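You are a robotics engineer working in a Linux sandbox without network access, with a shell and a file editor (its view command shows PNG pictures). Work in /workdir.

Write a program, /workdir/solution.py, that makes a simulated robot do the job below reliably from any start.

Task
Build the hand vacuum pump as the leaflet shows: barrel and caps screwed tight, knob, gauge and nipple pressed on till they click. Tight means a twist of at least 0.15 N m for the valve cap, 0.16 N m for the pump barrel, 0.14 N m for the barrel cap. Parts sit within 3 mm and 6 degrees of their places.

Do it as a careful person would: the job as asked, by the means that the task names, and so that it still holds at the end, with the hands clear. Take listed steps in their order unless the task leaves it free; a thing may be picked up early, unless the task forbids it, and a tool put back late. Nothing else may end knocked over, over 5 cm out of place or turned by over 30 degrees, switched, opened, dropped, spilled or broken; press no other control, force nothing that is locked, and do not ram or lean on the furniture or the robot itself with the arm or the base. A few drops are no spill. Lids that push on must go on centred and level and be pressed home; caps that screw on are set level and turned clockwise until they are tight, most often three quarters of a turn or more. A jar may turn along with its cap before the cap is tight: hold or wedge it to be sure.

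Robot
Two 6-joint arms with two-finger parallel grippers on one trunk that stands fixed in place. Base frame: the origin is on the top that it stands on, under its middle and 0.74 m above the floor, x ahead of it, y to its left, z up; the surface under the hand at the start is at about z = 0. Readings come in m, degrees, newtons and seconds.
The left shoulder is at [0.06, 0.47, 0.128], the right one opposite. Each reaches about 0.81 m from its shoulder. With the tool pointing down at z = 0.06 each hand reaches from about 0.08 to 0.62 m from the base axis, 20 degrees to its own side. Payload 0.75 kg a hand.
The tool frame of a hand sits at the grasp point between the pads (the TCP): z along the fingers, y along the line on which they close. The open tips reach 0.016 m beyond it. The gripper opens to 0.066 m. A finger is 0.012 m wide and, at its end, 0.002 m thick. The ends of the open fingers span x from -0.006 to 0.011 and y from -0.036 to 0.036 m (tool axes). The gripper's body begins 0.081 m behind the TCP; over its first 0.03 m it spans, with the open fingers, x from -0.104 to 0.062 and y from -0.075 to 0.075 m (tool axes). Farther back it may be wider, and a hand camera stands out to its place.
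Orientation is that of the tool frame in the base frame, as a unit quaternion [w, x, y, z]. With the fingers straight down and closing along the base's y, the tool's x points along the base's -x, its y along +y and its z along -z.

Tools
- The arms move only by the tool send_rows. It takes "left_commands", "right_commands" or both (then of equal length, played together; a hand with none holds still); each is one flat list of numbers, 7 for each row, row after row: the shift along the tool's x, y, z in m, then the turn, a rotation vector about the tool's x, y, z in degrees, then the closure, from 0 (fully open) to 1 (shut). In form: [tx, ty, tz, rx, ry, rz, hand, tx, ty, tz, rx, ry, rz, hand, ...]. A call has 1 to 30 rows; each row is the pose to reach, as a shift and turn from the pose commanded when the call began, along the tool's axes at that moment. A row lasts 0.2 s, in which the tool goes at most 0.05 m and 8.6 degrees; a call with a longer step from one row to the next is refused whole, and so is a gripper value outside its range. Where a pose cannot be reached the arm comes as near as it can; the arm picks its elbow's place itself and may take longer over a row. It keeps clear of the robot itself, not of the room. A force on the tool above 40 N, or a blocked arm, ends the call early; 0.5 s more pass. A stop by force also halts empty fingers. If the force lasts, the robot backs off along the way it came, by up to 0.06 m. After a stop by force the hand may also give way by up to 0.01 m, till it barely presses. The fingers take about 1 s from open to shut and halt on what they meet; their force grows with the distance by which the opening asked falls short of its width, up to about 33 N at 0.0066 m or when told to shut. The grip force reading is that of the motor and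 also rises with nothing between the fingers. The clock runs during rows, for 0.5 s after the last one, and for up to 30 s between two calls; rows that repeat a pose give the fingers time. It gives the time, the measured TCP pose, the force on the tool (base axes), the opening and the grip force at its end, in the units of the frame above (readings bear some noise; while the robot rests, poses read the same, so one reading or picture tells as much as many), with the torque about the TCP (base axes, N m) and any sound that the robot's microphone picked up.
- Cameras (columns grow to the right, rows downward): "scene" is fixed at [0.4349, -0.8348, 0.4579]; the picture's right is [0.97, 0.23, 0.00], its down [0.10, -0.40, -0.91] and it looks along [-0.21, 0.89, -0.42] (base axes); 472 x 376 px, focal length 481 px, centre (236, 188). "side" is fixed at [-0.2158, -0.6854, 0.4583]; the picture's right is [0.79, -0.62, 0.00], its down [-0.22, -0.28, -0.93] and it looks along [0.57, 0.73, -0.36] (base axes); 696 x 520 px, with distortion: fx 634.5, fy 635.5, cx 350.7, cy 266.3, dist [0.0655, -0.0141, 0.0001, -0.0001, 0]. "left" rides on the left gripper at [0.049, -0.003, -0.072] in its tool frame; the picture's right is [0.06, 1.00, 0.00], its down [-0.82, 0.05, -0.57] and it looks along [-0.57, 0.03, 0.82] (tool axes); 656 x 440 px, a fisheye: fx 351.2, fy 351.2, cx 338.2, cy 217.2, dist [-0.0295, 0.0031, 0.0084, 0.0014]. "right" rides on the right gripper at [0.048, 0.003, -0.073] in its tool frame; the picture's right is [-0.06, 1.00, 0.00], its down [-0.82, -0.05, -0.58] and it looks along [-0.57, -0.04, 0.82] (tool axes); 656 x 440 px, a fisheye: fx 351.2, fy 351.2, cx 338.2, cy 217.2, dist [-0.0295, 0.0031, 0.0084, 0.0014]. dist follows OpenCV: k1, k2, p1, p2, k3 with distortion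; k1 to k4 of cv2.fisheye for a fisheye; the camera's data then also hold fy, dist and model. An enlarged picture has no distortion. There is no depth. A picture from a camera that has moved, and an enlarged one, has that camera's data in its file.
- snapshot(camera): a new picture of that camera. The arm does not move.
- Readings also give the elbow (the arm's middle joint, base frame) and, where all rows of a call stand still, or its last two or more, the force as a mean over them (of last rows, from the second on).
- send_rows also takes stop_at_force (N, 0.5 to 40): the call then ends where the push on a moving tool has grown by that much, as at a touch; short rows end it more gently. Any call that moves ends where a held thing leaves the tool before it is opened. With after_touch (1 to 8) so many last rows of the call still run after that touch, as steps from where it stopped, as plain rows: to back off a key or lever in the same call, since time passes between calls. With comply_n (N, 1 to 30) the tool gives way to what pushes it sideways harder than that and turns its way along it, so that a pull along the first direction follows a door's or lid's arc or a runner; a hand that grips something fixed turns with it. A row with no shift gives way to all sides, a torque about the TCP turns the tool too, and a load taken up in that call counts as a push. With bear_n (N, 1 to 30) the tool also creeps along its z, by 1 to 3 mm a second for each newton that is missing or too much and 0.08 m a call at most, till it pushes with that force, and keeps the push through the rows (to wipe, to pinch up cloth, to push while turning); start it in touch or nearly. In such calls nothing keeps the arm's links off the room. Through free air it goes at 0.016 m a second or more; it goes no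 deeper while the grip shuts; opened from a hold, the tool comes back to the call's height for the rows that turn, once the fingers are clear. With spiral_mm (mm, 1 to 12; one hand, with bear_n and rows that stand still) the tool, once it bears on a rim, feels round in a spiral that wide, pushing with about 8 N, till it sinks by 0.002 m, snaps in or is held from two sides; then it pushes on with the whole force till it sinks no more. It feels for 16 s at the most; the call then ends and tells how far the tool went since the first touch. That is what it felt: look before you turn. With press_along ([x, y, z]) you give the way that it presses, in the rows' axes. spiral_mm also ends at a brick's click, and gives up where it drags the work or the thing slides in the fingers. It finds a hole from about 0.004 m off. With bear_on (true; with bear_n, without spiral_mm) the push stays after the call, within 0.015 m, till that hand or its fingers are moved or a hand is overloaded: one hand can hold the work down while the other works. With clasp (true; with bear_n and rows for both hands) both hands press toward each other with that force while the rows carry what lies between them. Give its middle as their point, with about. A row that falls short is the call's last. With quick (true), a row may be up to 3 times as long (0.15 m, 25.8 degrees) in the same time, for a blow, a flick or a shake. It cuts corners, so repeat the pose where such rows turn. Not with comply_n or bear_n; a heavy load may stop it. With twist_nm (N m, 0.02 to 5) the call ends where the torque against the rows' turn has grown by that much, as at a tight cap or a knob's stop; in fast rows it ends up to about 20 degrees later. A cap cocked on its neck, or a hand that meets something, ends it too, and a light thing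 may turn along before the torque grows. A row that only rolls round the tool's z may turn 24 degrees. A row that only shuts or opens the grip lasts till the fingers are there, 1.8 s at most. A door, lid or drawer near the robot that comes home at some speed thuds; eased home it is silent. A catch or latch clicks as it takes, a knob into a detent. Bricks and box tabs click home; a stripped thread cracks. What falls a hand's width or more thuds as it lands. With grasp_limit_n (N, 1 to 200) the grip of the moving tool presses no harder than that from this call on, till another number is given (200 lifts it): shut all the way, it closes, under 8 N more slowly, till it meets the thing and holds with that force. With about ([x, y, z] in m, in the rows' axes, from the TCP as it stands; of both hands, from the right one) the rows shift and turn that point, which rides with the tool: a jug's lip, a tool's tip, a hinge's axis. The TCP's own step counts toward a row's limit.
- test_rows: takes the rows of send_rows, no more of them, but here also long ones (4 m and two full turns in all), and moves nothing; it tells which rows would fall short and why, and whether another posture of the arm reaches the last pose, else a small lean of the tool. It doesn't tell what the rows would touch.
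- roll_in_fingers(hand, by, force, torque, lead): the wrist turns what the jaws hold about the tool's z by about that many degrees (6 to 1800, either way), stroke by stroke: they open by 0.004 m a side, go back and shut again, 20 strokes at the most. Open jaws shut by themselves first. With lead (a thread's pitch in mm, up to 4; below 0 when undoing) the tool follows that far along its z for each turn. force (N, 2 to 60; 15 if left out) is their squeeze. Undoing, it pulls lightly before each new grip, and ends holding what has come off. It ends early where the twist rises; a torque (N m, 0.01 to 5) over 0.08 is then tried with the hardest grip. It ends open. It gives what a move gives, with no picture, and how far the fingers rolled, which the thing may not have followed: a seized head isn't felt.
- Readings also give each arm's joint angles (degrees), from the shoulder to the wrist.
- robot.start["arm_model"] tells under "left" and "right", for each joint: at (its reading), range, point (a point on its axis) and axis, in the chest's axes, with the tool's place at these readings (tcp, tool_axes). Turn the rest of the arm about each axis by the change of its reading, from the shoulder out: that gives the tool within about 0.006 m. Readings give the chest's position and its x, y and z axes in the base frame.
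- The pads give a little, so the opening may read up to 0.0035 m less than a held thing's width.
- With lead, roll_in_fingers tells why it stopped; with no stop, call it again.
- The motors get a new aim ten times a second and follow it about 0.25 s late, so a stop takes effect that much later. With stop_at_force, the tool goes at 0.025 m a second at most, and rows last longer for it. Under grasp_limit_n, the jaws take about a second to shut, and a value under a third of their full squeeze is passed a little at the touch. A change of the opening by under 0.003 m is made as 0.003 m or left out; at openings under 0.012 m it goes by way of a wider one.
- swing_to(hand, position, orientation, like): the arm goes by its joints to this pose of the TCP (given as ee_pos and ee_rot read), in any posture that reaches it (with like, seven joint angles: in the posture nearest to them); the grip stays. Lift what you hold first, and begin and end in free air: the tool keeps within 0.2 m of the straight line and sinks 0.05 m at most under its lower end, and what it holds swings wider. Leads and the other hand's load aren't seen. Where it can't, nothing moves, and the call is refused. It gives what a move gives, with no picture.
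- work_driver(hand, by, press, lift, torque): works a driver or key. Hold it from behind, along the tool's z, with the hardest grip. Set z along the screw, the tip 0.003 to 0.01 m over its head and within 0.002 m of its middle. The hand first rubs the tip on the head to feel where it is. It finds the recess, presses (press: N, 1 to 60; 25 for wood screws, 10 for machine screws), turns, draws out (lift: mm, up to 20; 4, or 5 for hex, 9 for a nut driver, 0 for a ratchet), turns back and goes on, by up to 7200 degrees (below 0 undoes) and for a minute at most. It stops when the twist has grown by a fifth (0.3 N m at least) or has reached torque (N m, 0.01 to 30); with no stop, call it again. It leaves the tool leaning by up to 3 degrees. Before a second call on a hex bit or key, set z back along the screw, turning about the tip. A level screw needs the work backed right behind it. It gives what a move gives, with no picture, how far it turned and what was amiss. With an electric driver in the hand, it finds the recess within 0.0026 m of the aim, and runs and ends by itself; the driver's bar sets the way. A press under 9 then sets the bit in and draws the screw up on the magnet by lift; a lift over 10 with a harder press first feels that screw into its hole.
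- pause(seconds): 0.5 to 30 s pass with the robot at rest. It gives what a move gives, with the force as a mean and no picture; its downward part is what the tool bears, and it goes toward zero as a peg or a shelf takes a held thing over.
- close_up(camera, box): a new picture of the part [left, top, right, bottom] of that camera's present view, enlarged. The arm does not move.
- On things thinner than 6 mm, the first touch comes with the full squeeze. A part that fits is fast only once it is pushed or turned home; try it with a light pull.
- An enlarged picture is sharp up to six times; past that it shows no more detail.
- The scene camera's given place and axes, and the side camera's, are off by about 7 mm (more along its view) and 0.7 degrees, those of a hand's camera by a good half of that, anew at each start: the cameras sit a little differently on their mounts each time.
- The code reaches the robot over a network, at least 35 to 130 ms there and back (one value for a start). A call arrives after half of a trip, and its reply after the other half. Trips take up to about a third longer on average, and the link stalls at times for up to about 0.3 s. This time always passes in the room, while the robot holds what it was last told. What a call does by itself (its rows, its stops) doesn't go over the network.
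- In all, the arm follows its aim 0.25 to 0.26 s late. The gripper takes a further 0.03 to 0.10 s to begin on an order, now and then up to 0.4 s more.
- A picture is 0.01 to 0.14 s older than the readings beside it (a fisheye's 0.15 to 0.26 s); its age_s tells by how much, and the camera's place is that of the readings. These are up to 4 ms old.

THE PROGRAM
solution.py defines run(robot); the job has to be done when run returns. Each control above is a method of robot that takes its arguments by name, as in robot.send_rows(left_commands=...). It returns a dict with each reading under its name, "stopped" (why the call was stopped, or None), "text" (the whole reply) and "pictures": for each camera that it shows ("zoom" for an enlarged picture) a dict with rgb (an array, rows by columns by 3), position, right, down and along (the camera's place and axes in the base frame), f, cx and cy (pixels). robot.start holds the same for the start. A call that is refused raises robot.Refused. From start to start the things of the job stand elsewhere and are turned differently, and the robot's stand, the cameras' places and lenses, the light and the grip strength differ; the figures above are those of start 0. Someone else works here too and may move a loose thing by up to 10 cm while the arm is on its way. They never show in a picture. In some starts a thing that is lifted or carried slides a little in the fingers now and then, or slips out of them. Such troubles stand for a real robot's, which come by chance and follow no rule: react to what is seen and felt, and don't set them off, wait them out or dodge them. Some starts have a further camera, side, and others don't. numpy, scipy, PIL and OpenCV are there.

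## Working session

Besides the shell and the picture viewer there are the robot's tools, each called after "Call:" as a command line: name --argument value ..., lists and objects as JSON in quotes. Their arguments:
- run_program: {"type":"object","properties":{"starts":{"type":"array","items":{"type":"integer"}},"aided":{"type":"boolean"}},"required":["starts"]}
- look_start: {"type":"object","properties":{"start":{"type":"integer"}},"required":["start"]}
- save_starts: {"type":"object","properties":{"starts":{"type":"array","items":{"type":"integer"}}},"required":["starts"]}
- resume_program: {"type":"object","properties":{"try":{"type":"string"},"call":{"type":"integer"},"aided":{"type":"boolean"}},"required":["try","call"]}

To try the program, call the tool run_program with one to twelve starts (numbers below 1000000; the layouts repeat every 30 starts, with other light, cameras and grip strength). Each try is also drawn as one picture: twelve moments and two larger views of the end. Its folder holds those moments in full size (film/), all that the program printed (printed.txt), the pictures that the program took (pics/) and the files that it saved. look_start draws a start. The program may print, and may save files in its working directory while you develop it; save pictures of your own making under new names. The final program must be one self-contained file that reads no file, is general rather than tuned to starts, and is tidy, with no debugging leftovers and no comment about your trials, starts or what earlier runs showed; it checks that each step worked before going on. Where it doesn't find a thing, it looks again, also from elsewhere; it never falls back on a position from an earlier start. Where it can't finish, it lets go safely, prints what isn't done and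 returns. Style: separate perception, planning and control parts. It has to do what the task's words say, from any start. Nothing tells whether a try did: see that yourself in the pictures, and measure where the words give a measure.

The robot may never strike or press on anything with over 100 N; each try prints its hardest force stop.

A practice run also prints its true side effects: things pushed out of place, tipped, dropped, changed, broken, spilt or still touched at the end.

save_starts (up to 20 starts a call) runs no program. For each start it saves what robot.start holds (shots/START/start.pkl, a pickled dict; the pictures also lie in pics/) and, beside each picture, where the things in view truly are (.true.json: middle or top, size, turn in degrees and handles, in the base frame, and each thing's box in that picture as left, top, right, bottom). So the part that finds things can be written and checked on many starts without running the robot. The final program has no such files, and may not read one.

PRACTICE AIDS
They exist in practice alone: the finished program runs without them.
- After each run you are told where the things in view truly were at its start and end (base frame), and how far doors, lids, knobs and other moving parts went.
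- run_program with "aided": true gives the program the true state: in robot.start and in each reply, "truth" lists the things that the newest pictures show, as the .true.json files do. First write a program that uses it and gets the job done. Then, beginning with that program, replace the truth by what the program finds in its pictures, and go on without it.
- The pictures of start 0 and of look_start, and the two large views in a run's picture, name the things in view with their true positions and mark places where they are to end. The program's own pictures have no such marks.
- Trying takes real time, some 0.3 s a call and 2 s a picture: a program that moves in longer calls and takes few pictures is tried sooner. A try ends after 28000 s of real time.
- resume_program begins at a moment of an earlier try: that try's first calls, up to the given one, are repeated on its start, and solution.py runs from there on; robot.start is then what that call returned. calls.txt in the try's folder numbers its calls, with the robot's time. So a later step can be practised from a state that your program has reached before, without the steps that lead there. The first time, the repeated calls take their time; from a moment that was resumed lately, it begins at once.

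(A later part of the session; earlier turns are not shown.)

```bash
cd /workdir; cat src/c_robot.py src/d_perception.py
```

```text
# ======================================================================================
# The robot: its arms' kinematics and its hands' shape
# ======================================================================================

FULL_OPENING = 66 * MM
POINTING_DOWN = np.diag([-1.0, 1.0, -1.0])
PAD = 8 * MM        # from the TCP to the middle of the fingers' ends, and from there to their tips


def hand_axes(azimuth, pitch):
    """Fingers that close level and point down, leaning by the pitch toward the azimuth."""
    return leaning(azimuth, -pitch) @ POINTING_DOWN


def pitch_of(tool):
    return np.arctan2(-tool[2, 0], -tool[2, 2])


def fingertip_drop(pitch):
    """How far the fingers' lowest corner lies under the middle of their ends."""
    return PAD * np.cos(pitch) + 7 * MM * abs(np.sin(pitch))


def backed(tools, way):
    return tools @ pose(-UP * way)


class Chain:
    """An arm's joints: waist, shoulder, elbow, forearm roll, wrist and roll.  All zero is stretched ahead."""
    AXES = np.eye(3)[[2, 1, 1, 0, 1, 0]]
    STRETCHED = np.array([[0.0, 0, 1], [0, 1, 0], [-1, 0, 0]])
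    LOWEST = np.array([-170, -150, 24, -110, 22, -168]) * DEG
    HIGHEST = np.array([170, -12, 150, 110, 120, 168]) * DEG

    def __init__(self, start, side):
        model = start["arm_model"][side]
        joints = np.array([model["point"][1], model["point"][3], model["point"][5], model["tcp"]])
        self.shoulder = joints[0] + start["chest position"]
        self.outward = np.sign(self.shoulder[1])
        self.upper_arm, self.forearm, self.hand = norm(np.diff(joints, axis=0), axis=1)

    def forward(self, joints):
        """The tool's pose, and how it shifts and turns with each joint."""
        axes, point, hinges, points = np.eye(3), self.shoulder, [], []
        for angle, axis, link in zip(joints, self.AXES, (0, self.upper_arm, 0, self.forearm, 0, self.hand)):
            hinges.append(axes @ axis)
            points.append(point)
            axes = axes @ rotation(axis * angle)
            point = point + axes[:, 0] * link
        return pose(point, axes @ self.STRETCHED), np.hstack([np.cross(hinges, point - np.array(points)), hinges]).T

    def joints(self, tools):
        """The joint angles for tool poses; out of reach, the elbow's angle is zero."""
        wrist = tools[..., :3, 3] - self.hand * tools[..., :3, 2] - self.shoulder
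        waist, span = np.arctan2(wrist[..., 1], wrist[..., 0]), norm(wrist, axis=-1)
        elbow = np.arccos(np.clip((span ** 2 - self.upper_arm ** 2 - self.forearm ** 2)
                                  / (2 * self.upper_arm * self.forearm), -1, 1))
        shoulder = -np.arcsin(wrist[..., 2] / span) - np.arctan2(
            self.forearm * np.sin(elbow), self.upper_arm + self.forearm * np.cos(elbow))
        rest = np.swapaxes(leaning(waist, shoulder + elbow), -1, -2) @ tools[..., :3, :3] @ self.STRETCHED.T
        return np.stack([waist, shoulder, elbow, np.arctan2(rest[..., 1, 0], -rest[..., 2, 0]),
                         np.arccos(np.clip(rest[..., 0, 0], -1, 1)),
                         np.arctan2(rest[..., 0, 1], rest[..., 0, 2])], -1)

    def leeway(self, tools):
        """How far the joint nearest to its limit is from it; below zero where a pose can't be taken."""
        joints = self.joints(tools)
        return np.minimum(joints - self.LOWEST, self.HIGHEST - joints).min(-1)

    def elbow_swing(self, tools):
        """How far the upper arm's outer corner stands out to the side, beyond the shoulder."""
        joints = self.joints(tools)
        return self.outward * self.upper_arm * np.cos(joints[..., 1] - 11.3 * DEG) * np.sin(joints[..., 0])

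    def forearm_points(self, tools):
        """Points on the underside of the wrist and the forearm."""
        waist, shoulder = self.joints(tools).T[:2, :, None]
        elbow = self.shoulder + self.upper_arm * (heading(waist[:, 0]) * np.cos(shoulder) - UP * np.sin(shoulder))
        wrist = tools[:, :3, 3] - self.hand * tools[:, :3, 2]
        return np.linspace(wrist, elbow, 10, axis=1) - 45 * MM * UP

    def bearing(self, points):
        offsets = np.asarray(points) - self.shoulder
        return np.arctan2(offsets[..., 1], offsets[..., 0])


def finger_section(depth):
    """A finger's least x, greatest x and thickness, at a depth behind its tip."""
    knuckle = 7 * MM * (depth > 72 * MM)
    return -6 * MM - 0.1 * depth, 11 * MM + 0.1 * depth + knuckle, 3 * MM + 0.45 * depth


def hand_hides(points, eye, opening):
    """Which points lie behind the fingers, as seen from the hand's camera (all in the tool frame)."""
    rays = points - eye
    reach = np.minimum(1, 0.13 / norm(rays, axis=-1))
    hidden = np.zeros(points.shape[:-1], bool)
    for share in np.linspace(0.1, 1, 40):
        x, y, z = np.moveaxis(eye + rays * (reach * share)[..., None], -1, 0)
        least, greatest, thickness = finger_section(16 * MM - z)
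        beside = abs(y) - opening / 2
        hidden |= ((z < 18 * MM) & (x > least - 2 * MM) & (x < greatest + 2 * MM)
                   & (beside > -0.5 * MM) & (beside < thickness + 2 * MM))
    return hidden


@functools.lru_cache(maxsize=32)
def hand_points(opening):
    """Points on the fingers, the rail, the wrist and the cameras' housings, in the tool frame."""
    points = []
    for depth in np.linspace(0, 97 * MM, 11):
        flare, thickness = min(0.25 * depth, 16 * MM), min(finger_section(depth)[2], 40 * MM)
        points += [(x, side * (opening / 2 + y), 16 * MM - depth) for side in (-1, 1)
                   for x in np.linspace(-6 * MM - flare, 11 * MM + flare, 3) for y in (0, thickness)]
    boxes = [((-32, 28), (-75, 75), (-111, -81)), ((-35, 35), (-35, 35), (-220, -111)),
             ((-116, -50), (-25, 25), (-160, -92)), ((35, 62), (-13, 13), (-105, -59))]
    for box in boxes:
        grid = [np.linspace(least, greatest, (greatest - least) // 22 + 2) for least, greatest in box]
        points += [np.array(point) * MM for point in itertools.product(*grid)
                   if any(value in ends for value, ends in zip(point, box))]
    return np.array(points)
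# ======================================================================================
# Perception
# ======================================================================================

# Ranges of tint (green to purple), warmth (blue to orange) and brightness.
COLOURS = {
    "green": ((-1, -0.06), (-0.2, 0.13), (0, 255)),
    "red": ((0.15, 1), (0.1, 1), (0, 255)),
    "blue": ((-0.04, 1), (-1, -0.07), (0, 255)),
    "brass": ((-0.25, -0.03), (0.27, 1), (0, 255)),
    "orange": ((0.03, 0.15), (0.33, 1), (0, 255)),
    "cream": ((-0.07, -0.01), (0, 0.18), (90, 255)),
    "steel": ((-0.03, 0.03), (-0.04, 0.15), (70, 255)),
    "coil": ((-0.03, 0.03), (-0.04, 0.15), (40, 210)),
    "white": ((-0.03, 0.02), (-0.05, 0.1), (120, 255)),
    "black": ((-0.04, 0.04), (-0.05, 0.15), (0, 105)),
}
VIVID = {"green", "red", "blue", "brass"}


def likeness(colour, rgb):
    """How much picture values look like a named colour, from 0 to 1."""
    red, green, blue = np.moveaxis(rgb, -1, 0)
    total = red + green + blue
    traits = (red - 2 * green + blue) / (total + 24), (red - blue) / (total + 24), total / 3
    result = 1
    for trait, (least, most), fade in zip(traits, COLOURS[colour], (0.05, 0.07, 40)):
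        result = result * ramp(np.minimum(trait - least, most - trait), -fade, 0)
    return result


def sample(image, pixels):
    values = cv2.remap(image, pixels.reshape(-1, pixels.shape[-2], 2).astype(np.float32), None, cv2.INTER_LINEAR)
    return values.reshape(pixels.shape[:-1] + image.shape[2:])


class View:
    """A picture of a hand's camera.  The calibration gives it the poses of its tool and its camera."""

    def __init__(self, picture, side, joints, read_tool, opening):
        self.rgb = picture["rgb"].astype(np.float32)
        self.side, self.joints, self.opening = side, joints, opening
        axes = orthonormal(np.array([picture["right"], picture["down"], picture["along"]]).T)
        self.mount = inv(read_tool) @ pose(picture["position"], axes)
        self.focus = np.array([picture["f"], picture.get("fy", picture["f"])])
        self.centre = np.array([picture["cx"], picture["cy"]]) - 0.5
        self.size = np.array(self.rgb.shape[1::-1])
        self.fisheye = np.r_[1, picture["dist"]] if picture.get("model") == "fisheye" else None
        self.tool = self.camera = None

    @property
    def eye(self):
        return self.camera[:3, 3]

    def pixels(self, points):
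        local = apply(inv(self.camera), points)
        if self.fisheye is None:
            return local[..., :2] / np.maximum(local[..., 2:], 1e-4) * self.focus + self.centre
        aside = np.maximum(norm(local[..., :2], axis=-1, keepdims=True), 1e-9)
        angle = np.minimum(np.arctan2(aside, local[..., 2:]), 1.4)
        return local[..., :2] / aside * angle * np.polyval(self.fisheye[::-1], angle ** 2) * self.focus + self.centre

    def shows(self, points, blockers=()):
        """Which points are in the picture and behind neither the fingers nor one of the blockers."""
        pixels, back = self.pixels(points), inv(self.tool)
        shown = ((pixels > 3) & (pixels < self.size - 4)).all(-1)
        shown[shown] = ~hand_hides(apply(back, points[shown]), apply(back, self.eye), self.opening)
        for blocker in blockers:
            shown[shown] = ~blocker.hides(points[shown], self.eye)
        return shown

    def crossings(self, marks):
        """The pixels of outline points, and the outward ways across the outline in the picture."""
        pixels = self.pixels(marks.points)
        across = unit(self.pixels(marks.points + 1e-4 * marks.along) - pixels)[:, ::-1] * [1, -1]
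        outward = self.pixels(marks.points + 1e-4 * marks.outward) - pixels
        return pixels, across * np.where((outward * across).sum(1, keepdims=True) < 0, -1, 1)

    def grain(self, blur=0.7):
        """The edges' doubled directions in the picture, of length 1 where they are clear."""
        light = np.log(cv2.GaussianBlur(self.rgb, (0, 0), blur) + 20)
        dx, dy = cv2.Sobel(light, -1, 1, 0) / 8, cv2.Sobel(light, -1, 0, 1) / 8
        xx, xy, yy = (cv2.GaussianBlur(product.sum(2), (0, 0), blur) for product in (dx * dx, dx * dy, dy * dy))
        return np.stack([xx - yy, 2 * xy], -1) / (xx + yy + (0.021 / blur) ** 2)[..., None]

    def edges_across(self, pixels, across, colours, reach):
        """The offsets and strengths of the edges within reach of each point, on its way across."""
        grain = max(1.0, reach / 10)
        offsets = np.arange(-np.ceil(reach / grain) - 3, np.ceil(reach / grain) + 3.1, 0.5) * grain
        path = pixels[:, None] + offsets[:, None] * across[:, None]
        aside = (across[:, ::-1] * [grain, -grain])[:, None]
        rgb = sum(sample(self.rgb, path + k * aside) for k in (-1, 0, 1)) / 3
        light = (rgb / 255) ** 2.2
        change = norm(light[:, 7:-3] - light[:, 3:-7], axis=2)
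        before, peak, after = change[:, :-2], change[:, 1:-1], change[:, 2:]
        inside, outside = rgb[:, 2:-10], rgb[:, 10:-2]
        contrast = norm(rgb[:, 8:-4] - rgb[:, 4:-8], axis=2)
        strength = contrast / (contrast + 8 + 0.1 * (inside + outside).mean(2))
        for colour in () if self.fisheye is None else VIVID.intersection(colours):
            own = colours == colour
            strength[own] *= likeness(colour, inside[own]) * (1 - 0.9 * likeness(colour, outside[own]))
        is_edge = (peak >= before) & (peak > after)
        refined = grain / 4 * (before - after) / np.minimum(before - 2 * peak + after, -1e-9)
        return offsets[6:-6] + refined * is_edge, strength ** 2 * is_edge


@dataclass
class Fit:
    pose: np.ndarray
    information: np.ndarray     # about small motions in the fitted thing's own frame
    support: float              # the share of its visible outline that has an edge under it
    length: int                 # the number of outline points in view


def fit_outline(view, thing, guess, prior, reaches, blockers=(), start=None):
    """Moves a thing from a guessed pose, or from a better start, till its outline lies on the picture's edges.
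    The prior is the guess's covariance; the edges are sought within ever shorter reaches (mm)."""
    fitted, stiffness = guess if start is None else start, inv(prior)
    for reach in np.array(reaches) * MM:
        marks = thing.outline(apply(inv(fitted), view.eye))
        marks = marks[view.shows(apply(fitted, marks.points), blockers)].thinned(600)
        if len(marks) < 12:
            return Fit(guess, stiffness, 0.0, 0)
        placed = marks.moved(fitted)
        pixels, across = view.crossings(placed)
        slopes = np.stack([((view.pixels(placed.points + 1e-5 * axis) - pixels) * across).sum(1) / 1e-5
                           for axis in fitted[:3, :3].T], 1)
        slopes = np.hstack([slopes, np.cross(marks.points, slopes)])
        reach = max(2.5, reach * view.focus[0] / np.median(norm(placed.points - view.eye, axis=1)))
        offsets, strengths = view.edges_across(pixels, across, marks.colour, reach)
        so_far, change = motion_vector(inv(guess) @ fitted), np.zeros(6)
        for spread in np.geomspace(reach / 2, reach / 4, 5):
            weights = strengths * np.exp(-0.5 * ((offsets - (slopes @ change)[:, None]) / spread) ** 2)
            total = weights.sum(1)
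            wanted, trust = (weights * offsets).sum(1) / (total + 1e-9), total / (total + 0.05)
            weighted = slopes.T * trust / (2 * spread) ** 2
            information = weighted @ slopes + stiffness
            change = np.linalg.solve(information, weighted @ wanted - stiffness @ so_far)
        fitted = fitted @ motion(change)
    trace('fit', view=view, pixels=view.pixels(apply(fitted, marks.points)), trust=trust, colour=marks.colour)  #DEV
    return Fit(fitted, information, trust.mean(), len(marks))


def resemblance(view, body, blockers=()):
    """How well the picture's edges and colours match those of a body, from 0 to 1."""
    outline, spots = (marks[view.shows(marks.points, blockers)] for marks in (body.outline(view.eye), body.spots(view.eye)))
    if len(outline) < 12 or not len(spots):
        return 0.0
    pixels, across = view.crossings(outline)
    x, y = across.T
    blur = max(0.7, 0.22 * MM * view.focus[0] / norm(body.middle - view.eye))
    edges = (sample(view.grain(blur), pixels[None])[0] * np.stack([x * x - y * y, 2 * x * y], 1)).sum(1).mean()
    rgb = sample(view.rgb, view.pixels(spots.points)[None])[0]
    colours = sum(likeness(name, rgb[spots.colour == name]).sum() for name in set(spots.colour)) / len(spots)
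    trace('resemblance', edges=edges, colours=colours)  #DEV
    return edges * min(1, colours / 0.55)


def spread_of(shifts, turns):
    """A covariance from spreads in mm and in degrees."""
    return np.diag(np.r_[np.broadcast_to(shifts, 3) * MM, np.broadcast_to(turns, 3) * DEG] ** 2)


class Ground:
    """A view, carried onto a level plane under its camera."""
    TILE = 48 * MM
    SHIFTS = np.stack(np.meshgrid(*[np.arange(-TILE / 2, TILE / 2, 1.5 * MM)] * 2), -1).reshape(-1, 2)

    def __init__(self, view, height, cell):
        self.view, self.height, self.cell = view, height, cell
        reach = max(0.3, 1.5 * (view.eye[2] - height))
        self.origin = view.eye[:2] - reach
        steps = np.arange(0, 2 * reach, cell)
        x, y = np.meshgrid(self.origin[0] + steps, self.origin[1] + steps)
        self.points = np.stack([x, y, np.full_like(x, height)], -1)
        self.pixels = view.pixels(self.points)
        every = max(1, round(4 * MM / cell))
        shown = view.shows(self.points[::every, ::every]).astype(np.float32)
        self.shown = cv2.resize(shown, x.shape, interpolation=cv2.INTER_NEAREST)
        self.rgb, self.colours = sample(view.rgb, self.pixels), {}

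    def colour(self, name):
        if name not in self.colours:
            self.colours[name] = likeness(name, self.rgb) * self.shown
        return self.colours[name]

    def grain(self):
        """The view's grain and, as a third layer, what is shown."""
        return np.dstack([sample(self.view.grain(), self.pixels), np.ones_like(self.shown)]) * self.shown[..., None]

    def tiles(self):
        """The middles of the squares of the worktop that the camera sees steeply enough."""
        every, eye = round(self.TILE / self.cell), self.view.eye
        shown = cv2.blur(self.shown, (every, every))[::every, ::every] > 0.1
        return [middle for middle in self.points[::every, ::every][shown]
                if 0.02 < middle[0] < 0.62 and abs(middle[1]) < 0.6 and norm(middle[:2] - eye[:2]) < 1.15 * eye[2]]

    def cells(self, points):
        """The cells behind points, for each level shift of theirs."""
        eye = self.view.eye
        scale = ((eye[2] - self.height) / (eye[2] - points[:, 2]))[:, None, None]
        return ((points[:, None, :2] - eye[:2] + self.SHIFTS) * scale + eye[:2] - self.origin) / self.cell

    def best_near(self, shape, place):
        """The score and the body that the picture best shows, shifted level from a place."""
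        eye = apply(inv(place), self.view.eye)
        outline, spots = appearance(shape, round(np.arccos(eye[2] / norm(eye)) / (4 * DEG)), round(np.log(norm(eye)) / 0.1))
        facing = place @ pose(axes=rotation(UP * np.arctan2(eye[1], eye[0])))
        outline, spots = outline.moved(facing), spots.moved(facing)
        x, y = self.view.crossings(outline)[1].T
        grain = sample(self.grain, self.cells(outline.points))
        shown = grain[..., 2].mean(0)
        edges = ((x * x - y * y) @ grain[..., 0] + 2 * x * y @ grain[..., 1]) / len(outline)
        cells = self.cells(spots.points)
        colours = sum(sample(self.colour(name), cells[spots.colour == name]).sum(0)
                      for name in set(spots.colour)) / len(spots)
        scores = edges * np.minimum(1, colours / (shown + 1e-6) / 0.7) / np.maximum(shown, 0.85) * (shown > 0.6)
        return scores.max(), Body(shape, pose([*self.SHIFTS[scores.argmax()], 0]) @ place)

    def search(self, shape, places):
        """The bodies that the picture may show near these places, with their scores, the likeliest first."""
        found = [self.best_near(shape, place) for place in places]
        return sorted([entry for entry in found if entry[0] > 0.38], key=lambda entry: -entry[0])


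@functools.cache
def appearance(shape, slant, remoteness):
    """A few outline points and spots of a body, at a slant in steps of 4 degrees and a distance in steps of 10 %."""
    eye = np.exp(0.1 * remoteness) * np.array([np.sin(slant * 4 * DEG), 0, np.cos(slant * 4 * DEG)])
    return shape.outline(eye).thinned(56), shape.spots(eye).thinned(24)


def search_stray(ground, part, scene):
    """The likeliest few bodies for a part that may stand, lie or lean on the table or on anything else."""
    shape, tiles, chosen = part.shape, ground.tiles(), []
    tiles += [(x, y, PLATE[2]) for x, y, _ in tiles if clearance(np.array([[[x, y, 0]]]), scene.plate())[0] < 30 * MM]
    stances = [(0, 0), (0, np.pi), *((azimuth, part.lying) for azimuth in np.arange(0, 360, 15) * DEG)]
    places = [shape.resting(tile, *stance) for tile in tiles for stance in stances]
    places += [pose((x, y, top)) for x, y, _, top in (body.pillar for body in scene.bodies()) if top < 0.12]
    for _, body in ground.search(shape, places):
        if len(chosen) < 5 and not scene.is_taken(body) and not any(
                norm(body.middle - other.middle) < 15 * MM and abs(body.axis @ other.axis) > 0.85 for other in chosen):
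            chosen.append(body)
    for body in chosen:
        axes = [body.pose[:3, :3] @ leaning(*lean)[:, 2]
                for lean in itertools.product(np.arange(0, 360, 45) * DEG, np.array([10, 20, 32, 45]) * DEG)]
        leaners = [raised(other.pose, body.lowest - other.lowest) for other in map(body.turned_to, axes)]
        found = ground.search(shape, leaners) + [(ground.best_near(shape, body.pose)[0] + 0.05, body)]
        yield max(found, key=lambda entry: entry[0])[1]


def search_foot(view):
    """Rough poses of the foot, by its green plate and its two rings, the likelier one first."""
    ground = Ground(view, PLATE[2], 4 * MM)
    green, rings = ground.colour("green"), ground.colour("red") - ground.colour("blue")
    x, y = np.meshgrid(*[np.arange(-33, 34) * ground.cell] * 2)
    best = []
    for yaw in np.arange(0, 360, 5) * DEG:
        local = np.stack([x, y, 0 * x], -1) @ rotation(UP * yaw)
        beyond = (abs(local) - PLATE)[..., :2].max(-1)
        on_in, on_out = (norm(local - site, axis=-1) < Foot.RING for site, _ in Foot.RINGS)
        plate, border = (beyond < 0) & ~on_in & ~on_out, (beyond > 0) & (beyond < 16 * MM)
        score = (cv2.filter2D(green, -1, 1.5 * plate - border, borderType=cv2.BORDER_CONSTANT)
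                 - cv2.filter2D(ground.shown, -1, 0.5 * plate, borderType=cv2.BORDER_CONSTANT)
                 + cv2.filter2D(rings, -1, 3.0 * on_in - 3.0 * on_out, borderType=cv2.BORDER_CONSTANT))
        cell = np.unravel_index(score.argmax(), score.shape)
        best.append((score[cell] / plate.sum(), yaw, ground.points[cell] * [1, 1, 0]))
    score, yaw, position = max(best, key=lambda entry: entry[0])
    note('search_foot', view.side, round(float(score), 2), position, yaw / DEG)  #DEV
    return [pose(position, rotation(UP * angle)) for angle in (yaw, yaw + np.pi)] if score > 0.3 else []


class Calibration:
    """A Kalman filter over each arm's joint offsets, each camera's place on its hand, and the foot's pose."""
    JOINTS = {"left": slice(0, 6), "right": slice(12, 18)}
    MOUNT = {"left": slice(6, 12), "right": slice(18, 24)}
    FOOT = slice(24, 27)

    def __init__(self, chains):
        self.chains = chains
        arm = np.r_[np.array([0.7, 0.7, 0.9, 2.2, 2.2, 2.2]) * DEG, [3.5 * MM] * 3, [0.35 * DEG] * 3]
        self.state, self.covariance = np.zeros(27), np.diag(np.r_[arm, arm, 1, 1, 1] ** 2)

    def offsets(self, side):
        return self.state[self.JOINTS[side]]

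    @property
    def foot(self):
        x, y, yaw = self.state[self.FOOT]
        return pose((x, y, 0), rotation(UP * yaw))

    @property
    def knows_foot(self):
        return self.covariance[self.FOOT, self.FOOT][0, 0] < 0.1

    def place(self, view):
        view.tool = self.chains[view.side].forward(view.joints + self.offsets(view.side))[0]
        view.camera = view.tool @ motion(self.state[self.MOUNT[view.side]]) @ view.mount
        return view

    def loosen_foot(self, shift, turn):
        self.covariance[self.FOOT, self.FOOT] += np.diag([shift, shift, turn]) ** 2

    def sensitivity(self, view):
        """How the foot seems to move, in its own frame, with each error of the state."""
        tool, jacobian = self.chains[view.side].forward(view.joints + self.offsets(view.side))
        back, result = inv(self.foot), np.zeros((6, len(self.state)))
        result[:, self.JOINTS[view.side]] = -adjoint(back @ pose(tool[:3, 3])) @ jacobian
        result[:, self.MOUNT[view.side]] = -adjoint(back @ tool)
        result[np.ix_([0, 1, 5], range(24, 27))] = back[:3, :3]
        return result

    def doubt(self, view):
        """The covariance of where the foot will appear in this view."""
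        sensitivity = self.sensitivity(view)
        return sensitivity @ self.covariance @ sensitivity.T

    def update(self, view, fit):
        """Takes in a fit of the foot.  One that is far from what was expected tells that the foot has moved."""
        seen, noise = inv(view.camera) @ fit.pose, inv(fit.information) + spread_of(0.3, 0.17)
        miss = motion_vector(inv(self.foot) @ fit.pose)
        surprise = miss @ np.linalg.solve(self.doubt(view) + noise, miss)
        note('foot', view.side, 'support %.2f n %d' % (fit.support, fit.length), 'miss', miss[:3] / MM, miss[3:] / DEG, 'surprise %.0f' % surprise)  #DEV
        if surprise > 40:
            self.loosen_foot(2 * norm(miss[:2]), 2 * abs(miss[5]))
            self.state[self.FOOT] += [*(fit.pose - self.foot)[:2, 3], miss[5]]
        for joints in self.JOINTS.values():
            self.covariance[joints, joints] += np.eye(6) * (0.02 * DEG) ** 2
        before = self.state.copy()
        for _ in range(4):
            sensitivity = self.sensitivity(view)
            miss = motion_vector(inv(self.foot) @ self.place(view).camera @ seen)
            gain = self.covariance @ sensitivity.T @ inv(self.doubt(view) + noise)
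            self.state = before + gain @ (miss + sensitivity @ (self.state - before))
        self.covariance = self.covariance - gain @ sensitivity @ self.covariance
        self.place(view)


@dataclass(eq=False)
class Item(Body):
    """A loose part where it was last known to be, if anywhere; it is lost while it may be elsewhere."""
    part: Part
    lost: bool = False


@dataclass
class Surroundings:
    pillars: np.ndarray         # upright cylinders to keep clear of, as rows of x, y, radius and top
    front: float                # the x from which on the leaflet's stand may rise


class Scene:
    """What is known to be on the table."""
    FIXTURES = [(-0.02, 0, 0.06, 1), *((0.06, y, radius, top) for y in (-0.47, 0.47)
                                       for radius, top in ((0.11, 0.03), (0.07, 0.2)))]

    def __init__(self, calibration):
        self.calibration, self.foot = calibration, Foot()
        self.items = [Item(step.part.shape, None, step.part, lost=True) for step in STEPS]
        self.stands = []        # level places where parts stood at first
        self.front = 0.47

    def site(self, step, height, azimuth=0.0):
        """The pose of a part at a step's site."""
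        return pose(apply(self.calibration.foot, step.site + UP * height), rotation(UP * azimuth))

    def found(self, part=None):
        return [item for item in self.items if part in (None, item.part) and not item.lost]

    def lost(self, part=None):
        return [item for item in self.items if part in (None, item.part) and item.lost]

    def bodies(self, item=None, step=None):
        """All round things in known places, except an item and what stands at a step's site."""
        built = [Body(body.shape, self.calibration.foot @ body.pose) for body in self.foot.bodies + self.foot.loose_bodies
                 if self.calibration.knows_foot and (not step or norm(body.pose[:2, 3] - step.site[:2]) > MM)]
        return [other for other in self.found() if other is not item] + built

    def plate(self):
        return [(*apply(self.calibration.foot, [x, y, 0])[:2], 25 * MM, PLATE[2]) for x in np.arange(-2, 3) * 39 * MM
                for y in np.arange(-1, 2) * 38 * MM if self.calibration.knows_foot]

    def surroundings(self, item=None, step=None):
        unsure = [other for other in self.lost() if other.pose is not None]
        pillars = [body.pillar for body in self.bodies(item, step) + unsure]
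        return Surroundings(np.array(self.FIXTURES + self.plate() + pillars), self.front)

    def is_taken(self, body):
        """Whether something else is where this body's middle would be."""
        pillars = self.plate() + [other.pillar for other in self.bodies()]
        return clearance(body.middle[None, None], pillars)[0] < 4 * MM
```

```bash
cd /workdir; cat src/e_planning.py src/f_control.py
```

```text
# ======================================================================================
# Planning
# ======================================================================================

TURNS = np.arange(-160, 161, 10) * DEG      # of the hand's azimuth from the arm's bearing
PITCHES = np.array([0, 8, 15, 22, 30, 38, 45, -15, -25, -35]) * DEG
WAYS = list(itertools.product(SIDES, PITCHES))
LEANS = np.linspace(-45, 40, 11) * DEG      # the pitches with which fallen parts are handled
AROUND = np.arange(0, 360, 20) * DEG


def hand_poses(positions, azimuths, pitches):
    axes = hand_axes(np.ravel(azimuths), pitches)
    positions = np.reshape(positions, (-1, 3))
    poses = np.tile(np.eye(4), (max(len(axes), len(positions)), 1, 1))
    poses[:, :3, :3], poses[:, :3, 3] = axes, positions
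    return poses


def grip_poses(part, bottom, azimuths, pitch):
    """Tool poses that grip an upright part whose bottom is at this point."""
    middle = bottom + UP * (part.grip_height + fingertip_drop(pitch))
    return backed(hand_poses(middle, azimuths, pitch), PAD)


def waist_grips(item, azimuths, pitch, depth):
    """Tool poses that grip a fallen item, with the fingertips at most so deep under its waist."""
    x, y, z = apply(item.pose, UP * item.part.waist)
    tips = max(z - depth, item.lowest + 3.5 * MM)
    return backed(hand_poses((x, y, tips + fingertip_drop(pitch)), azimuths, pitch), PAD)


def held_pose(tool, item):
    """How an item sits in fingers that shut on it at this tool pose: midway between them, along their pads."""
    local = Body(item.shape, inv(tool) @ item.pose)
    axes = hand_axes(0, np.arctan2(-local.axis[0], -local.axis[2])).T
    return pose(local.middle * [1, 0, 1] - axes[:, 2] * item.shape.height / 2, axes)


def way_out(part, pitch):
    """How far the open hand backs away from a grip till its fingertips are over the part."""
    return (part.shape.height - part.grip_height) / np.cos(pitch)


def spread_over(tools, points):
    """Points of the tool frame in the base frame, for each of several tool poses."""
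    return points @ np.swapaxes(tools[:, :3, :3], 1, 2) + tools[:, None, :3, 3]


def headroom(points, pillars, margins):
    """For each set of points, how far it stays above the trays' rims and the pillars that it passes within a margin."""
    room = points[..., 2].min(1) - TRAY_RIM
    for x, y, radius, top in pillars:
        over = np.hypot(points[..., 0] - x, points[..., 1] - y) < radius + margins[:, None]
        room = np.minimum(room, np.where(over, points[..., 2] - top, np.inf).min(1))
    return room


def trespass(chain, tools, points, surroundings):
    """How far the hand or the elbow goes to where the leaflet's stand, which leans back, or a wall may be."""
    return np.maximum.reduce([(points[..., 0] - 0.7 * points[..., 2]).max(1) - surroundings.front,
                              points[..., 0].max(1) - 0.66, abs(points[..., 1]).max(1) - 0.575,
                              chain.elbow_swing(tools) - 0.06, np.zeros(len(tools))])


def strain(chain, tools, opening, surroundings):
    """A cost for each tool pose, which rises near the joints' limits and near things; infinite if it can't be taken."""
    cost, leeway = np.full(len(tools), np.inf), chain.leeway(tools)
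    able = leeway > 0
    if able.any():
        tools = tools[able]
        points = spread_over(tools, hand_points(opening))
        room = np.minimum(clearance(points, surroundings.pillars),
                          clearance(chain.forearm_points(tools), surroundings.pillars + [0, 0, 0.035, 0]) + 0.01)
        over_rims = points[:, hand_points(opening)[:, 2] < -40 * MM, 2].min(1) - TRAY_RIM
        cost[able] = (0.6 * ramp(leeway[able], 12 * DEG, 0) ** 2 + 3 * ramp(room, 20 * MM, 0) ** 2
                      + 3 * ramp(over_rims, 10 * MM, 0) ** 2
                      + (trespass(chain, tools, points, surroundings) / (20 * MM)) ** 2
                      + np.where((room < 3 * MM) | (points[..., 2].min(1) < MM), np.inf, 0))
    return cost


def share_in_view(view, tools, points):
    """For each tool pose, the share of the points that the camera of this view would show."""
    local = (points - tools[:, None, :3, 3]) @ tools[:, :3, :3]
    return view.shows(apply(view.tool, local)).mean(1)


def rate_handling(chain, part, grips, pitch, lift, surroundings):
    """What it costs to come to each of the grips, to leave it and to lift the part."""
    away = way_out(part, pitch) + 30 * MM
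    stations = [grips, backed(grips, away / 2), backed(grips, away),
                raised(grips, lift), backed(raised(grips, lift), 30 * MM)]
    return strain(chain, np.concatenate(stations), part.opening, surroundings).reshape(len(stations), -1).max(0)


def rate_grips(chain, part, bottom, pitch, lift, surroundings):
    """Grips on an upright part from all sides, and their costs."""
    grips = grip_poses(part, bottom, chain.bearing(bottom) + TURNS, pitch)
    return grips, rate_handling(chain, part, grips, pitch, lift, surroundings) + 0.05 * TURNS ** 2


def rate_standing(chain, part, bottom, pitch, surroundings):
    """The cost and the azimuth of the best grip on a part that stands free."""
    grips, costs = rate_grips(chain, part, bottom, pitch, 25 * MM, surroundings)
    return costs.min(), azimuth_of(grips[costs.argmin()])


def rate_fitting(chain, lens, step, pitch, scene, item):
    """The cost and the azimuth of the best grip at a step's site, where the camera should see much of the foot."""
    lift = step.clear - step.rest + 8 * MM
    grips, costs = rate_grips(chain, step.part, scene.site(step, step.rest)[:3, 3], pitch, lift,
                              scene.surroundings(item, step))
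    shares = share_in_view(lens, raised(grips, lift), apply(scene.calibration.foot, Foot.SPREAD))
    costs += 1.5 * (1 - shares) ** 2 + 2 * (shares < 0.15) + (pitch / (35 * DEG)) ** 2
    return costs.min(), azimuth_of(grips[costs.argmin()])


@dataclass
class Screwing:
    """Clockwise strokes from the first azimuth down to the last; the hand comes and goes at the entry."""
    cost: float
    way: tuple
    first: float
    last: float
    entry: float


@dataclass
class Transfer:
    """An arm takes a part with a grip.  It fits it at an azimuth, or else releases it in a pose at a stand."""
    cost: float
    way: tuple
    grip: np.ndarray
    azimuth: float = None
    release: np.ndarray = None


class Planner:
    """Chooses a way, which is an arm and a pitch of its hand, for each action; ways that failed are shunned."""

    def __init__(self, scene, lenses):
        self.scene, self.lenses, self.chains = scene, lenses, scene.calibration.chains
        self.failures, self.way = collections.Counter(), None

    def choose(self, plans, task):
        best = min(plans, key=lambda plan: plan.cost + self.failures[plan.way], default=None)
        if best is None or best.cost == np.inf:
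            raise Trouble(f"no arm can {task}")
        self.way = best.way
        return best

    def shun_last_way(self):
        self.failures[self.way] += 1
        self.way = None

    def free_stands(self, part, item=None):
        pillars = self.scene.surroundings(item).pillars
        return [stand for stand in self.scene.stands
                if clearance(stand[None, None], pillars)[0] > part.shape.radius + 15 * MM]

    def fittings(self, step, item=None):
        return {(side, pitch): rate_fitting(self.chains[side], self.lenses[side], step, pitch, self.scene, item)
                for side, pitch in WAYS}

    def transfer(self, step, item):
        """The next move of an upright part toward its site.  If no arm gets it there well, it goes to a stand."""
        part, surroundings, detour = item.part, self.scene.surroundings(item), 1.5

        def standing_at(bottom):
            return {(side, pitch): rate_standing(self.chains[side], part, bottom, pitch, surroundings)
                    for side, pitch in WAYS}

        def cost(way, takes, gives):
            return takes[way][0] + gives[way][0] + 0.4 * way[1] ** 2

        takes, fits = standing_at(item.pose[:3, 3]), self.fittings(step, item)
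        grips = {way: grip_poses(part, item.pose[:3, 3], takes[way][1], way[1])[0] for way in WAYS}
        plans = [Transfer(cost(way, takes, fits), way, grips[way], azimuth=fits[way][1]) for way in WAYS]
        if min(plan.cost for plan in plans) > min(fits.values())[0] + detour:
            for stand in self.free_stands(part, item):
                there = standing_at(stand)
                onward = min(cost(way, there, fits) for way in WAYS) + detour
                plans += [Transfer(cost(way, takes, there) + onward, way, grips[way],
                                   release=pose(stand, leaning(there[way][1], 0))) for way in WAYS]
        return self.choose(plans, f"bring the {part.name} to its place")

    def release(self, side, part, held, rests, surroundings):
        """The cost and the pose with which a held part is best let go, so that it settles in one of the rests.
        Each is a stand, a tilt and the further costs for the azimuths around."""
        options = [(np.inf, None)]
        for stand, tilt, onward in rests:
            wanted = wrapped(pitch_of(inv(held)) - tilt)
            pitch = np.clip(wanted, LEANS[0], LEANS[-1])
            if abs(wanted - pitch) < 18 * DEG:
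                poses = np.array([part.shape.resting(stand, azimuth, tilt + wanted - pitch) for azimuth in AROUND])
                tools = poses @ inv(held)
                short = stand[2] + 3.5 * MM + fingertip_drop(pitch) - apply(tools[0], UP * PAD)[2]
                costs = rate_handling(self.chains[side], part, raised(tools, max(0, short)), pitch, 25 * MM, surroundings)
                costs += onward + ((wanted - pitch) / (13 * DEG)) ** 2
                options.append((costs.min(), poses[costs.argmin()]))
        return min(options, key=lambda option: option[0])

    def rests(self, part, item=None):
        """Where a part may be put: upright, or lying so that a second move can stand it up."""
        surroundings = self.scene.surroundings(item)
        for stand in self.free_stands(part, item):
            lying = [Item(part.shape, part.shape.resting(stand, azimuth, part.lying), part) for azimuth in AROUND]
            onward = 2 + np.min([
                rate_handling(chain, part, np.vstack([waist_grips(each, azimuth_of(each.pose) + turn, pitch, 9 * MM)
                                                      for each in lying]), pitch, 25 * MM, surroundings)
                for chain in self.chains.values() for turn, pitch in ((0, LEANS[0]), (np.pi, LEANS[-1]))], axis=0)
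            yield from ((stand, 0, 0), (stand, part.lying, onward),
                        (stand, -part.lying, np.roll(onward, len(AROUND) // 2)))

    def righting(self, item):
        """The next move of a fallen part toward standing upright, by a change of the hand's pitch."""
        part, surroundings, plans = item.part, self.scene.surroundings(item), []
        azimuths = AROUND if item.axis[2] < -0.99 else azimuth_of(item.pose) + np.array([0, np.pi])
        rests, takes = list(self.rests(part, item)), []
        for side, pitch, depth in itertools.product(SIDES, LEANS, np.array([9, 5, 1.5]) * MM):
            grips = waist_grips(item, azimuths, pitch, depth)
            costs = rate_handling(self.chains[side], part, grips, pitch, 25 * MM, surroundings) + (9 - depth / MM) / 10
            takes += [Transfer(costs[k], (side, pitch), grips[k]) for k in costs.argsort()[:2]]
        for plan in sorted(takes, key=lambda plan: plan.cost):
            if plan.cost < min([other.cost + self.failures[other.way] for other in plans], default=np.inf):
                cost, release = self.release(plan.way[0], part, held_pose(plan.grip, item), rests, surroundings)
                plans.append(replace(plan, cost=plan.cost + cost, release=release))
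        return self.choose(plans, f"stand the {part.name} up")

    def putting_back(self, side, load):
        _, release = self.release(side, load.part, load.pose, self.rests(load.part), self.scene.surroundings())
        if release is None:
            raise Trouble(f"there is no room to put the {load.part.name} down")
        return release

    def pressing(self, step):
        """How shut fingers best press on a part at its site."""
        plans = [Transfer(cost, way, None, azimuth)
                 for way, (cost, azimuth) in self.fittings(replace(step, part=step.part.top)).items()]
        return self.choose(plans, f"press on the {step.part.name}")

    def screwing(self, step):
        bottom, surroundings, plans = self.scene.site(step, step.rest)[:3, 3], self.scene.surroundings(step=step), []
        for side, pitch in itertools.product(SIDES, PITCHES[:4]):
            chain = self.chains[side]
            grips, entries = rate_grips(chain, step.part, bottom, pitch, 0, surroundings)
            costs = strain(chain, grips, step.part.opening, surroundings)
            for first, last in itertools.combinations(range(len(TURNS))[::-1], 2):
                entry = last + entries[last:first + 1].argmin()
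                cost = costs[last:first + 1].max() + entries[entry] + 3 / (TURNS[first] - TURNS[last]) + 4 * pitch
                plans.append(Screwing(cost, (side, pitch), *chain.bearing(bottom) + TURNS[[first, last, entry]]))
        return self.choose(plans, f"turn the {step.part.name}")


def plan_route(chain, start, goal, points, surroundings, step=30 * MM):
    """Poses from start to goal: up, over what is in the way, and down, on the best of several detours."""
    ends = np.array([[*tool[:3, 3], wrapped(azimuth_of(tool) - chain.bearing(tool[:3, 3])), pitch_of(tool)]
                     for tool in (start, goal)])
    difference = ends[1] - ends[0]
    routes = []
    for detour in itertools.product((0, -0.05, 0.05, -0.11, 0.11, -0.2, 0.2), repeat=2):
        length = norm(difference[:3]) + 1.5 * norm(detour)
        shares = np.linspace(0, 1, int(max(length / step, norm(difference[3:]) / (6 * DEG))) + 3)
        bulge = np.sin(np.pi * shares)
        path = ends[0] + shares[:, None] * difference
        path[:, :2] += bulge[:, None] * detour
        tools = hand_poses(path[:, :3], path[:, 3] + chain.bearing(path[:, :3]), path[:, 4])
        margins = 3 * MM + 15 * MM * np.minimum(1, 3 * bulge)
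        needed = np.maximum(0, margins - headroom(spread_over(tools, points), surroundings.pillars, margins))
        rise = np.maximum.reduce([needed, np.r_[needed[1:], 0], np.r_[0, needed[:-1]]])
        rise = np.minimum(np.maximum.accumulate(rise), np.maximum.accumulate(rise[::-1])[::-1])
        tools[:, 2, 3] += rise
        shortfall = max(0, min(0, chain.leeway(start)) - chain.leeway(tools).min())
        beyond = trespass(chain, tools, spread_over(tools, points), surroundings)
        fault = 10 * shortfall + 20 * (beyond.max() - beyond[[0, -1]].max())
        routes.append((length + 2 * rise.max() + fault, shortfall, tools))
        if len(routes) == 1 and not fault and rise.max() < 0.05:
            break
    _, shortfall, tools = min(routes, key=lambda route: route[0])
    if shortfall > 8 * DEG:
        raise Trouble("no way for the arm was found")
    return [*tools[0 if tools[0, 2, 3] > start[2, 3] + MM else 1:-1], tools[-1], goal]


def plan_lookout(chain, lens, points, turns, pitch, heights, surroundings):
    """A pose that shows the points well, turned from the arm's bearing by one of the turns; or None."""
    middle = points.mean(0)
    way = heading(chain.bearing(middle))
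    positions = np.array([middle * [1, 1, 0] + way * ahead + np.cross(UP, way) * aside + UP * height
                          for ahead in np.arange(-0.28, 0.15, 0.035) for aside in np.arange(-0.175, 0.18, 0.035)
                          for height in heights])
    tools = np.vstack([hand_poses(positions, chain.bearing(positions) + turn, pitch) for turn in turns])
    shares = share_in_view(lens, tools, points)
    tools, shares = tools[shares > 0.6], shares[shares > 0.6]
    if not len(tools):
        return None
    costs = (strain(chain, tools, FULL_OPENING, Surroundings(surroundings.pillars + [0, 0, 0.01, 0.02], surroundings.front))
             - shares + 1.5 * norm(tools[:, :3, 3] - middle, axis=1))
    return tools[costs.argmin()] if costs.min() < 0.5 else None
# ======================================================================================
# Control
# ======================================================================================

class Arm:
    """Moves one arm.  Tool poses are the true ones; only the rows are in the frame of the readings."""
    STIFFNESS = np.array([100, 265, 227, 60, 60, 10.4])     # N m per radian

    def __init__(self, robot, side, calibration):
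        self.robot, self.side, self.calibration = robot, side, calibration
        self.chain = calibration.chains[side]
        self.load = None            # the item in the fingers, with its pose in the tool frame
        self.heard_snap = False
        self.take_in(robot.start)
        self.command = self.read_tool
        self.closure = float(np.clip(1 - self.opening / FULL_OPENING, 0, 1))

    def take_in(self, reply):
        w, x, y, z = reply[f"{self.side}_ee_rot"]
        self.read_tool = pose(reply[f"{self.side}_ee_pos"], Rotation.from_quat([x, y, z, w]).as_matrix())
        self.read_joints = self.chain.joints(self.read_tool)
        self.opening = reply[f"{self.side}_gripper_width"]
        self.twist = -np.dot(reply[f"{self.side}_torque"], self.read_tool[:3, 2])
        self.heard_snap |= "snap" in str(reply.get("heard"))
        self.force = np.array(reply[f"{self.side}_force"])  #DEV

    @property
    def joints(self):
        return self.read_joints + self.calibration.offsets(self.side)

    @property
    def tool(self):
        return self.chain.forward(self.joints)[0]

    @property
    def is_empty(self):
        return self.opening < 2.5 * MM

    @property
    def slack(self):
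        """How far friction holds each joint back; the shoulder's grows with the arm's reach."""
        reach = norm((backed(self.read_tool, self.chain.hand)[:3, 3] - self.chain.shoulder)[:2])
        return np.array([0.26, 1.4 * reach, 0.44, 0.03, 0.07, 0.22]) * DEG

    def view(self, picture):
        return self.calibration.place(View(picture, self.side, self.read_joints, self.read_tool, self.opening))

    def call(self, control, **arguments):
        try:
            return getattr(self.robot, control)(**arguments)
        except self.robot.Refused as refusal:
            raise Trouble(f"the robot refused a call: {refusal}")

    def wait(self, seconds=0.5):
        self.take_in(self.call("pause", seconds=seconds))

    def look(self):
        self.wait()
        return self.view(self.call("snapshot", camera=self.side)["pictures"][self.side])

    def look_closely(self, view, points):
        """An enlarged picture of the part of the present view in which these points lie."""
        pixels = view.pixels(points)
        size = np.clip(1.25 * np.ptp(pixels, axis=0).max(), 110, view.size[1])
        corner = np.clip((pixels.min(0) + pixels.max(0) - size) / 2, 0, view.size - size)
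        box = [int(value) for value in (*corner, *(corner + size))]
        return self.view(self.call("close_up", camera=self.side, box=box)["pictures"]["zoom"])

    def send(self, commands, **options):
        """Plays poses as rows, in as many calls as it takes.  Gives the reason of a stop, or None."""
        rows = []
        for first, last in zip([self.command, *commands], commands):
            shift, turn = np.split(motion_vector(inv(first) @ last), 2)
            only_rolls = norm(turn[:2]) < 0.1 * DEG and norm(shift) < 0.5 * MM
            count = int(max(norm(shift) / 0.045, norm(turn) / ((23 if only_rolls else 8.3) * DEG))) + 1
            rows += [between(first, last, (k + 1) / count) for k in range(count)]
        for batch in (rows[k:k + 30] for k in range(0, len(rows), 30)):
            steps = [motion_vector(inv(self.command) @ row) for row in batch]
            numbers = [float(value) for six in steps for value in (*six[:3], *six[3:] / DEG, self.closure)]
            reply = self.call("send_rows", **{f"{self.side}_commands": numbers}, **options)
            self.take_in(reply)
            self.command = self.read_tool if reply["stopped"] else batch[-1]
            if self.load and (self.is_empty or "left the tool" in str(reply["stopped"])):
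                raise Trouble(f"the {self.load.part.name} slipped out of the fingers")
            if reply["stopped"]:
                return reply["stopped"]
        return None

    def follow(self, tools, free=np.inf, push=0.0, **options):
        """Goes through poses, leading each joint by its slack and by what a push downward (N) bends it.
        A miss under the free distance tells of free air; it then corrects the belief about the commanded pose."""
        path, slack = np.vstack([self.joints, self.chain.joints(np.array(tools))]), self.slack
        if abs(np.diff(path, axis=0)).max() > 90 * DEG:
            raise Trouble("the arm can't follow this path")
        lead = np.clip(np.diff(path, axis=0) * len(tools) / (0.04 * DEG), -1, 1) * slack
        bend = self.chain.forward(path[-1])[1][2] * -push / self.STIFFNESS
        commands = path[1:] + lead + bend - self.calibration.offsets(self.side)
        expected = self.read_joints
        for command in commands:
            expected = np.clip(expected, command - slack, command + slack)
        stop = self.send([self.chain.forward(command)[0] for command in commands], **options)
        if not stop and distance(self.tool, tools[-1]) < free:
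            self.command = self.chain.forward(commands[-1] + 0.5 * (self.read_joints - expected))[0]
        return stop

    def glide(self, goal, step=4 * MM, **options):
        """Goes slowly and straight to a pose nearby."""
        start = self.tool
        shift, turn = np.split(motion_vector(inv(start) @ goal), 2)
        count = int(max(norm(shift), 0.1 * norm(turn)) / step) + 1
        stop = self.follow([between(start, goal, (k + 1) / count) for k in range(count)], **options)
        note('   glide', self.side, (self.tool - goal)[:3, 3] / MM, rotation_vector(self.tool[:3, :3] @ goal[:3, :3].T) / DEG, 'z %.1f' % (self.tool[2, 3] / MM), 'F', self.force, stop or '')  #DEV
        return stop

    def approach(self, goal):
        """Goes along the fingers to a pose, in ever shorter steps, each of which mends the error of the last."""
        start = self.tool
        stations = [backed(goal, way) for way in np.array([40, 24, 12, 5]) * MM if way < distance(start, goal) - 3 * MM]
        for station in stations + [goal]:
            for _ in range(3):
                stop = self.glide(station)
                if stop or distance(self.tool, station) < (2.5 if station is goal else 6) * MM:
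                    break
            if stop or distance(self.tool, station) > 6 * MM:
                self.glide(start, free=0)
                raise Trouble("the fingers met something")

    def press(self, above, force, floor=0.0):
        """Pushes down on the plumb line of a pose for as long as the hand sinks and is over the floor."""
        aim = above.copy()
        while True:
            height = self.tool[2, 3]
            self.follow([raised(aim, height - aim[2, 3] - depth) for depth in (MM, 2 * MM)], free=0, push=force)
            note('   press', force, 'z %.1f' % (self.tool[2, 3] / MM), (self.tool - above)[:2, 3] / MM, 'F', self.force, 'w %.1f' % (self.opening / MM), self.heard_snap)  #DEV
            aim[:2, 3] += 0.6 * (above - self.tool)[:2, 3]
            if self.tool[2, 3] > height - MM or self.tool[2, 3] < floor:
                return

    def press_till_snap(self, above, forces, floor):
        for force in forces:
            if not self.heard_snap and self.tool[2, 3] > floor:
                self.press(above, force, floor)

    def set_opening(self, opening):
        self.closure = float(np.clip(1 - opening / FULL_OPENING, 0, 1))
        self.send([self.command])

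    def grip(self, part):
        """Shuts the fingers; tells if they hold something as wide as the part."""
        self.set_opening(0)
        return -5 * MM < self.opening - part.grip_width < 3 * MM

    def let_go(self, part):
        """Stops pushing and opens the fingers."""
        self.glide(raised(self.tool, 0.5 * MM), free=0)
        self.load = None
        self.set_opening(part.opening)

    def back_off(self, part):
        self.glide(backed(self.tool, way_out(part, pitch_of(self.tool)) + 25 * MM), step=7 * MM)

    def lower(self, bottom, heights):
        """Lowers the load through heights over a pose till something bears it."""
        for height in heights:
            goal = raised(bottom, height) @ inv(self.load.pose)
            self.glide(goal, free=3.5 * MM)
            if (self.tool - goal)[2, 3] > 4.5 * MM:
                break


class Arms:
    """Takes the arms through free air, one at a time."""

    def __init__(self, robot, scene):
        self.scene, self.parked = scene, set()
        self.by_side = {side: Arm(robot, side, scene.calibration) for side in SIDES}
        self.active = None

    def __getitem__(self, side):
        return self.by_side[side]

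    def __iter__(self):
        return iter(self.by_side.values())

    def travel(self, arm, goal):
        points = hand_points(arm.opening)
        points = np.vstack([points, arm.load.hull()]) if arm.load else points
        stop = arm.follow(plan_route(arm.chain, arm.tool, goal, points, self.scene.surroundings()))
        note('move', arm.side, goal[:3, 3] / MM, 'az %.0f' % (azimuth_of(goal) / DEG), (arm.tool - goal)[:3, 3] / MM)  #DEV
        if stop or distance(arm.tool, goal) > 25 * MM:
            raise Trouble(f"the {arm.side} arm didn't get where it was sent")

    def park(self, arm):
        if arm not in self.parked:
            self.travel(arm, pose((0.28, 0.45 * arm.chain.outward, 0.26), hand_axes(0, 0)))
            self.parked.add(arm)

    def move(self, arm, goal):
        for other in self:
            if other is not arm:
                self.park(other)
        self.parked.discard(arm)
        self.active = arm
        self.travel(arm, goal)
```

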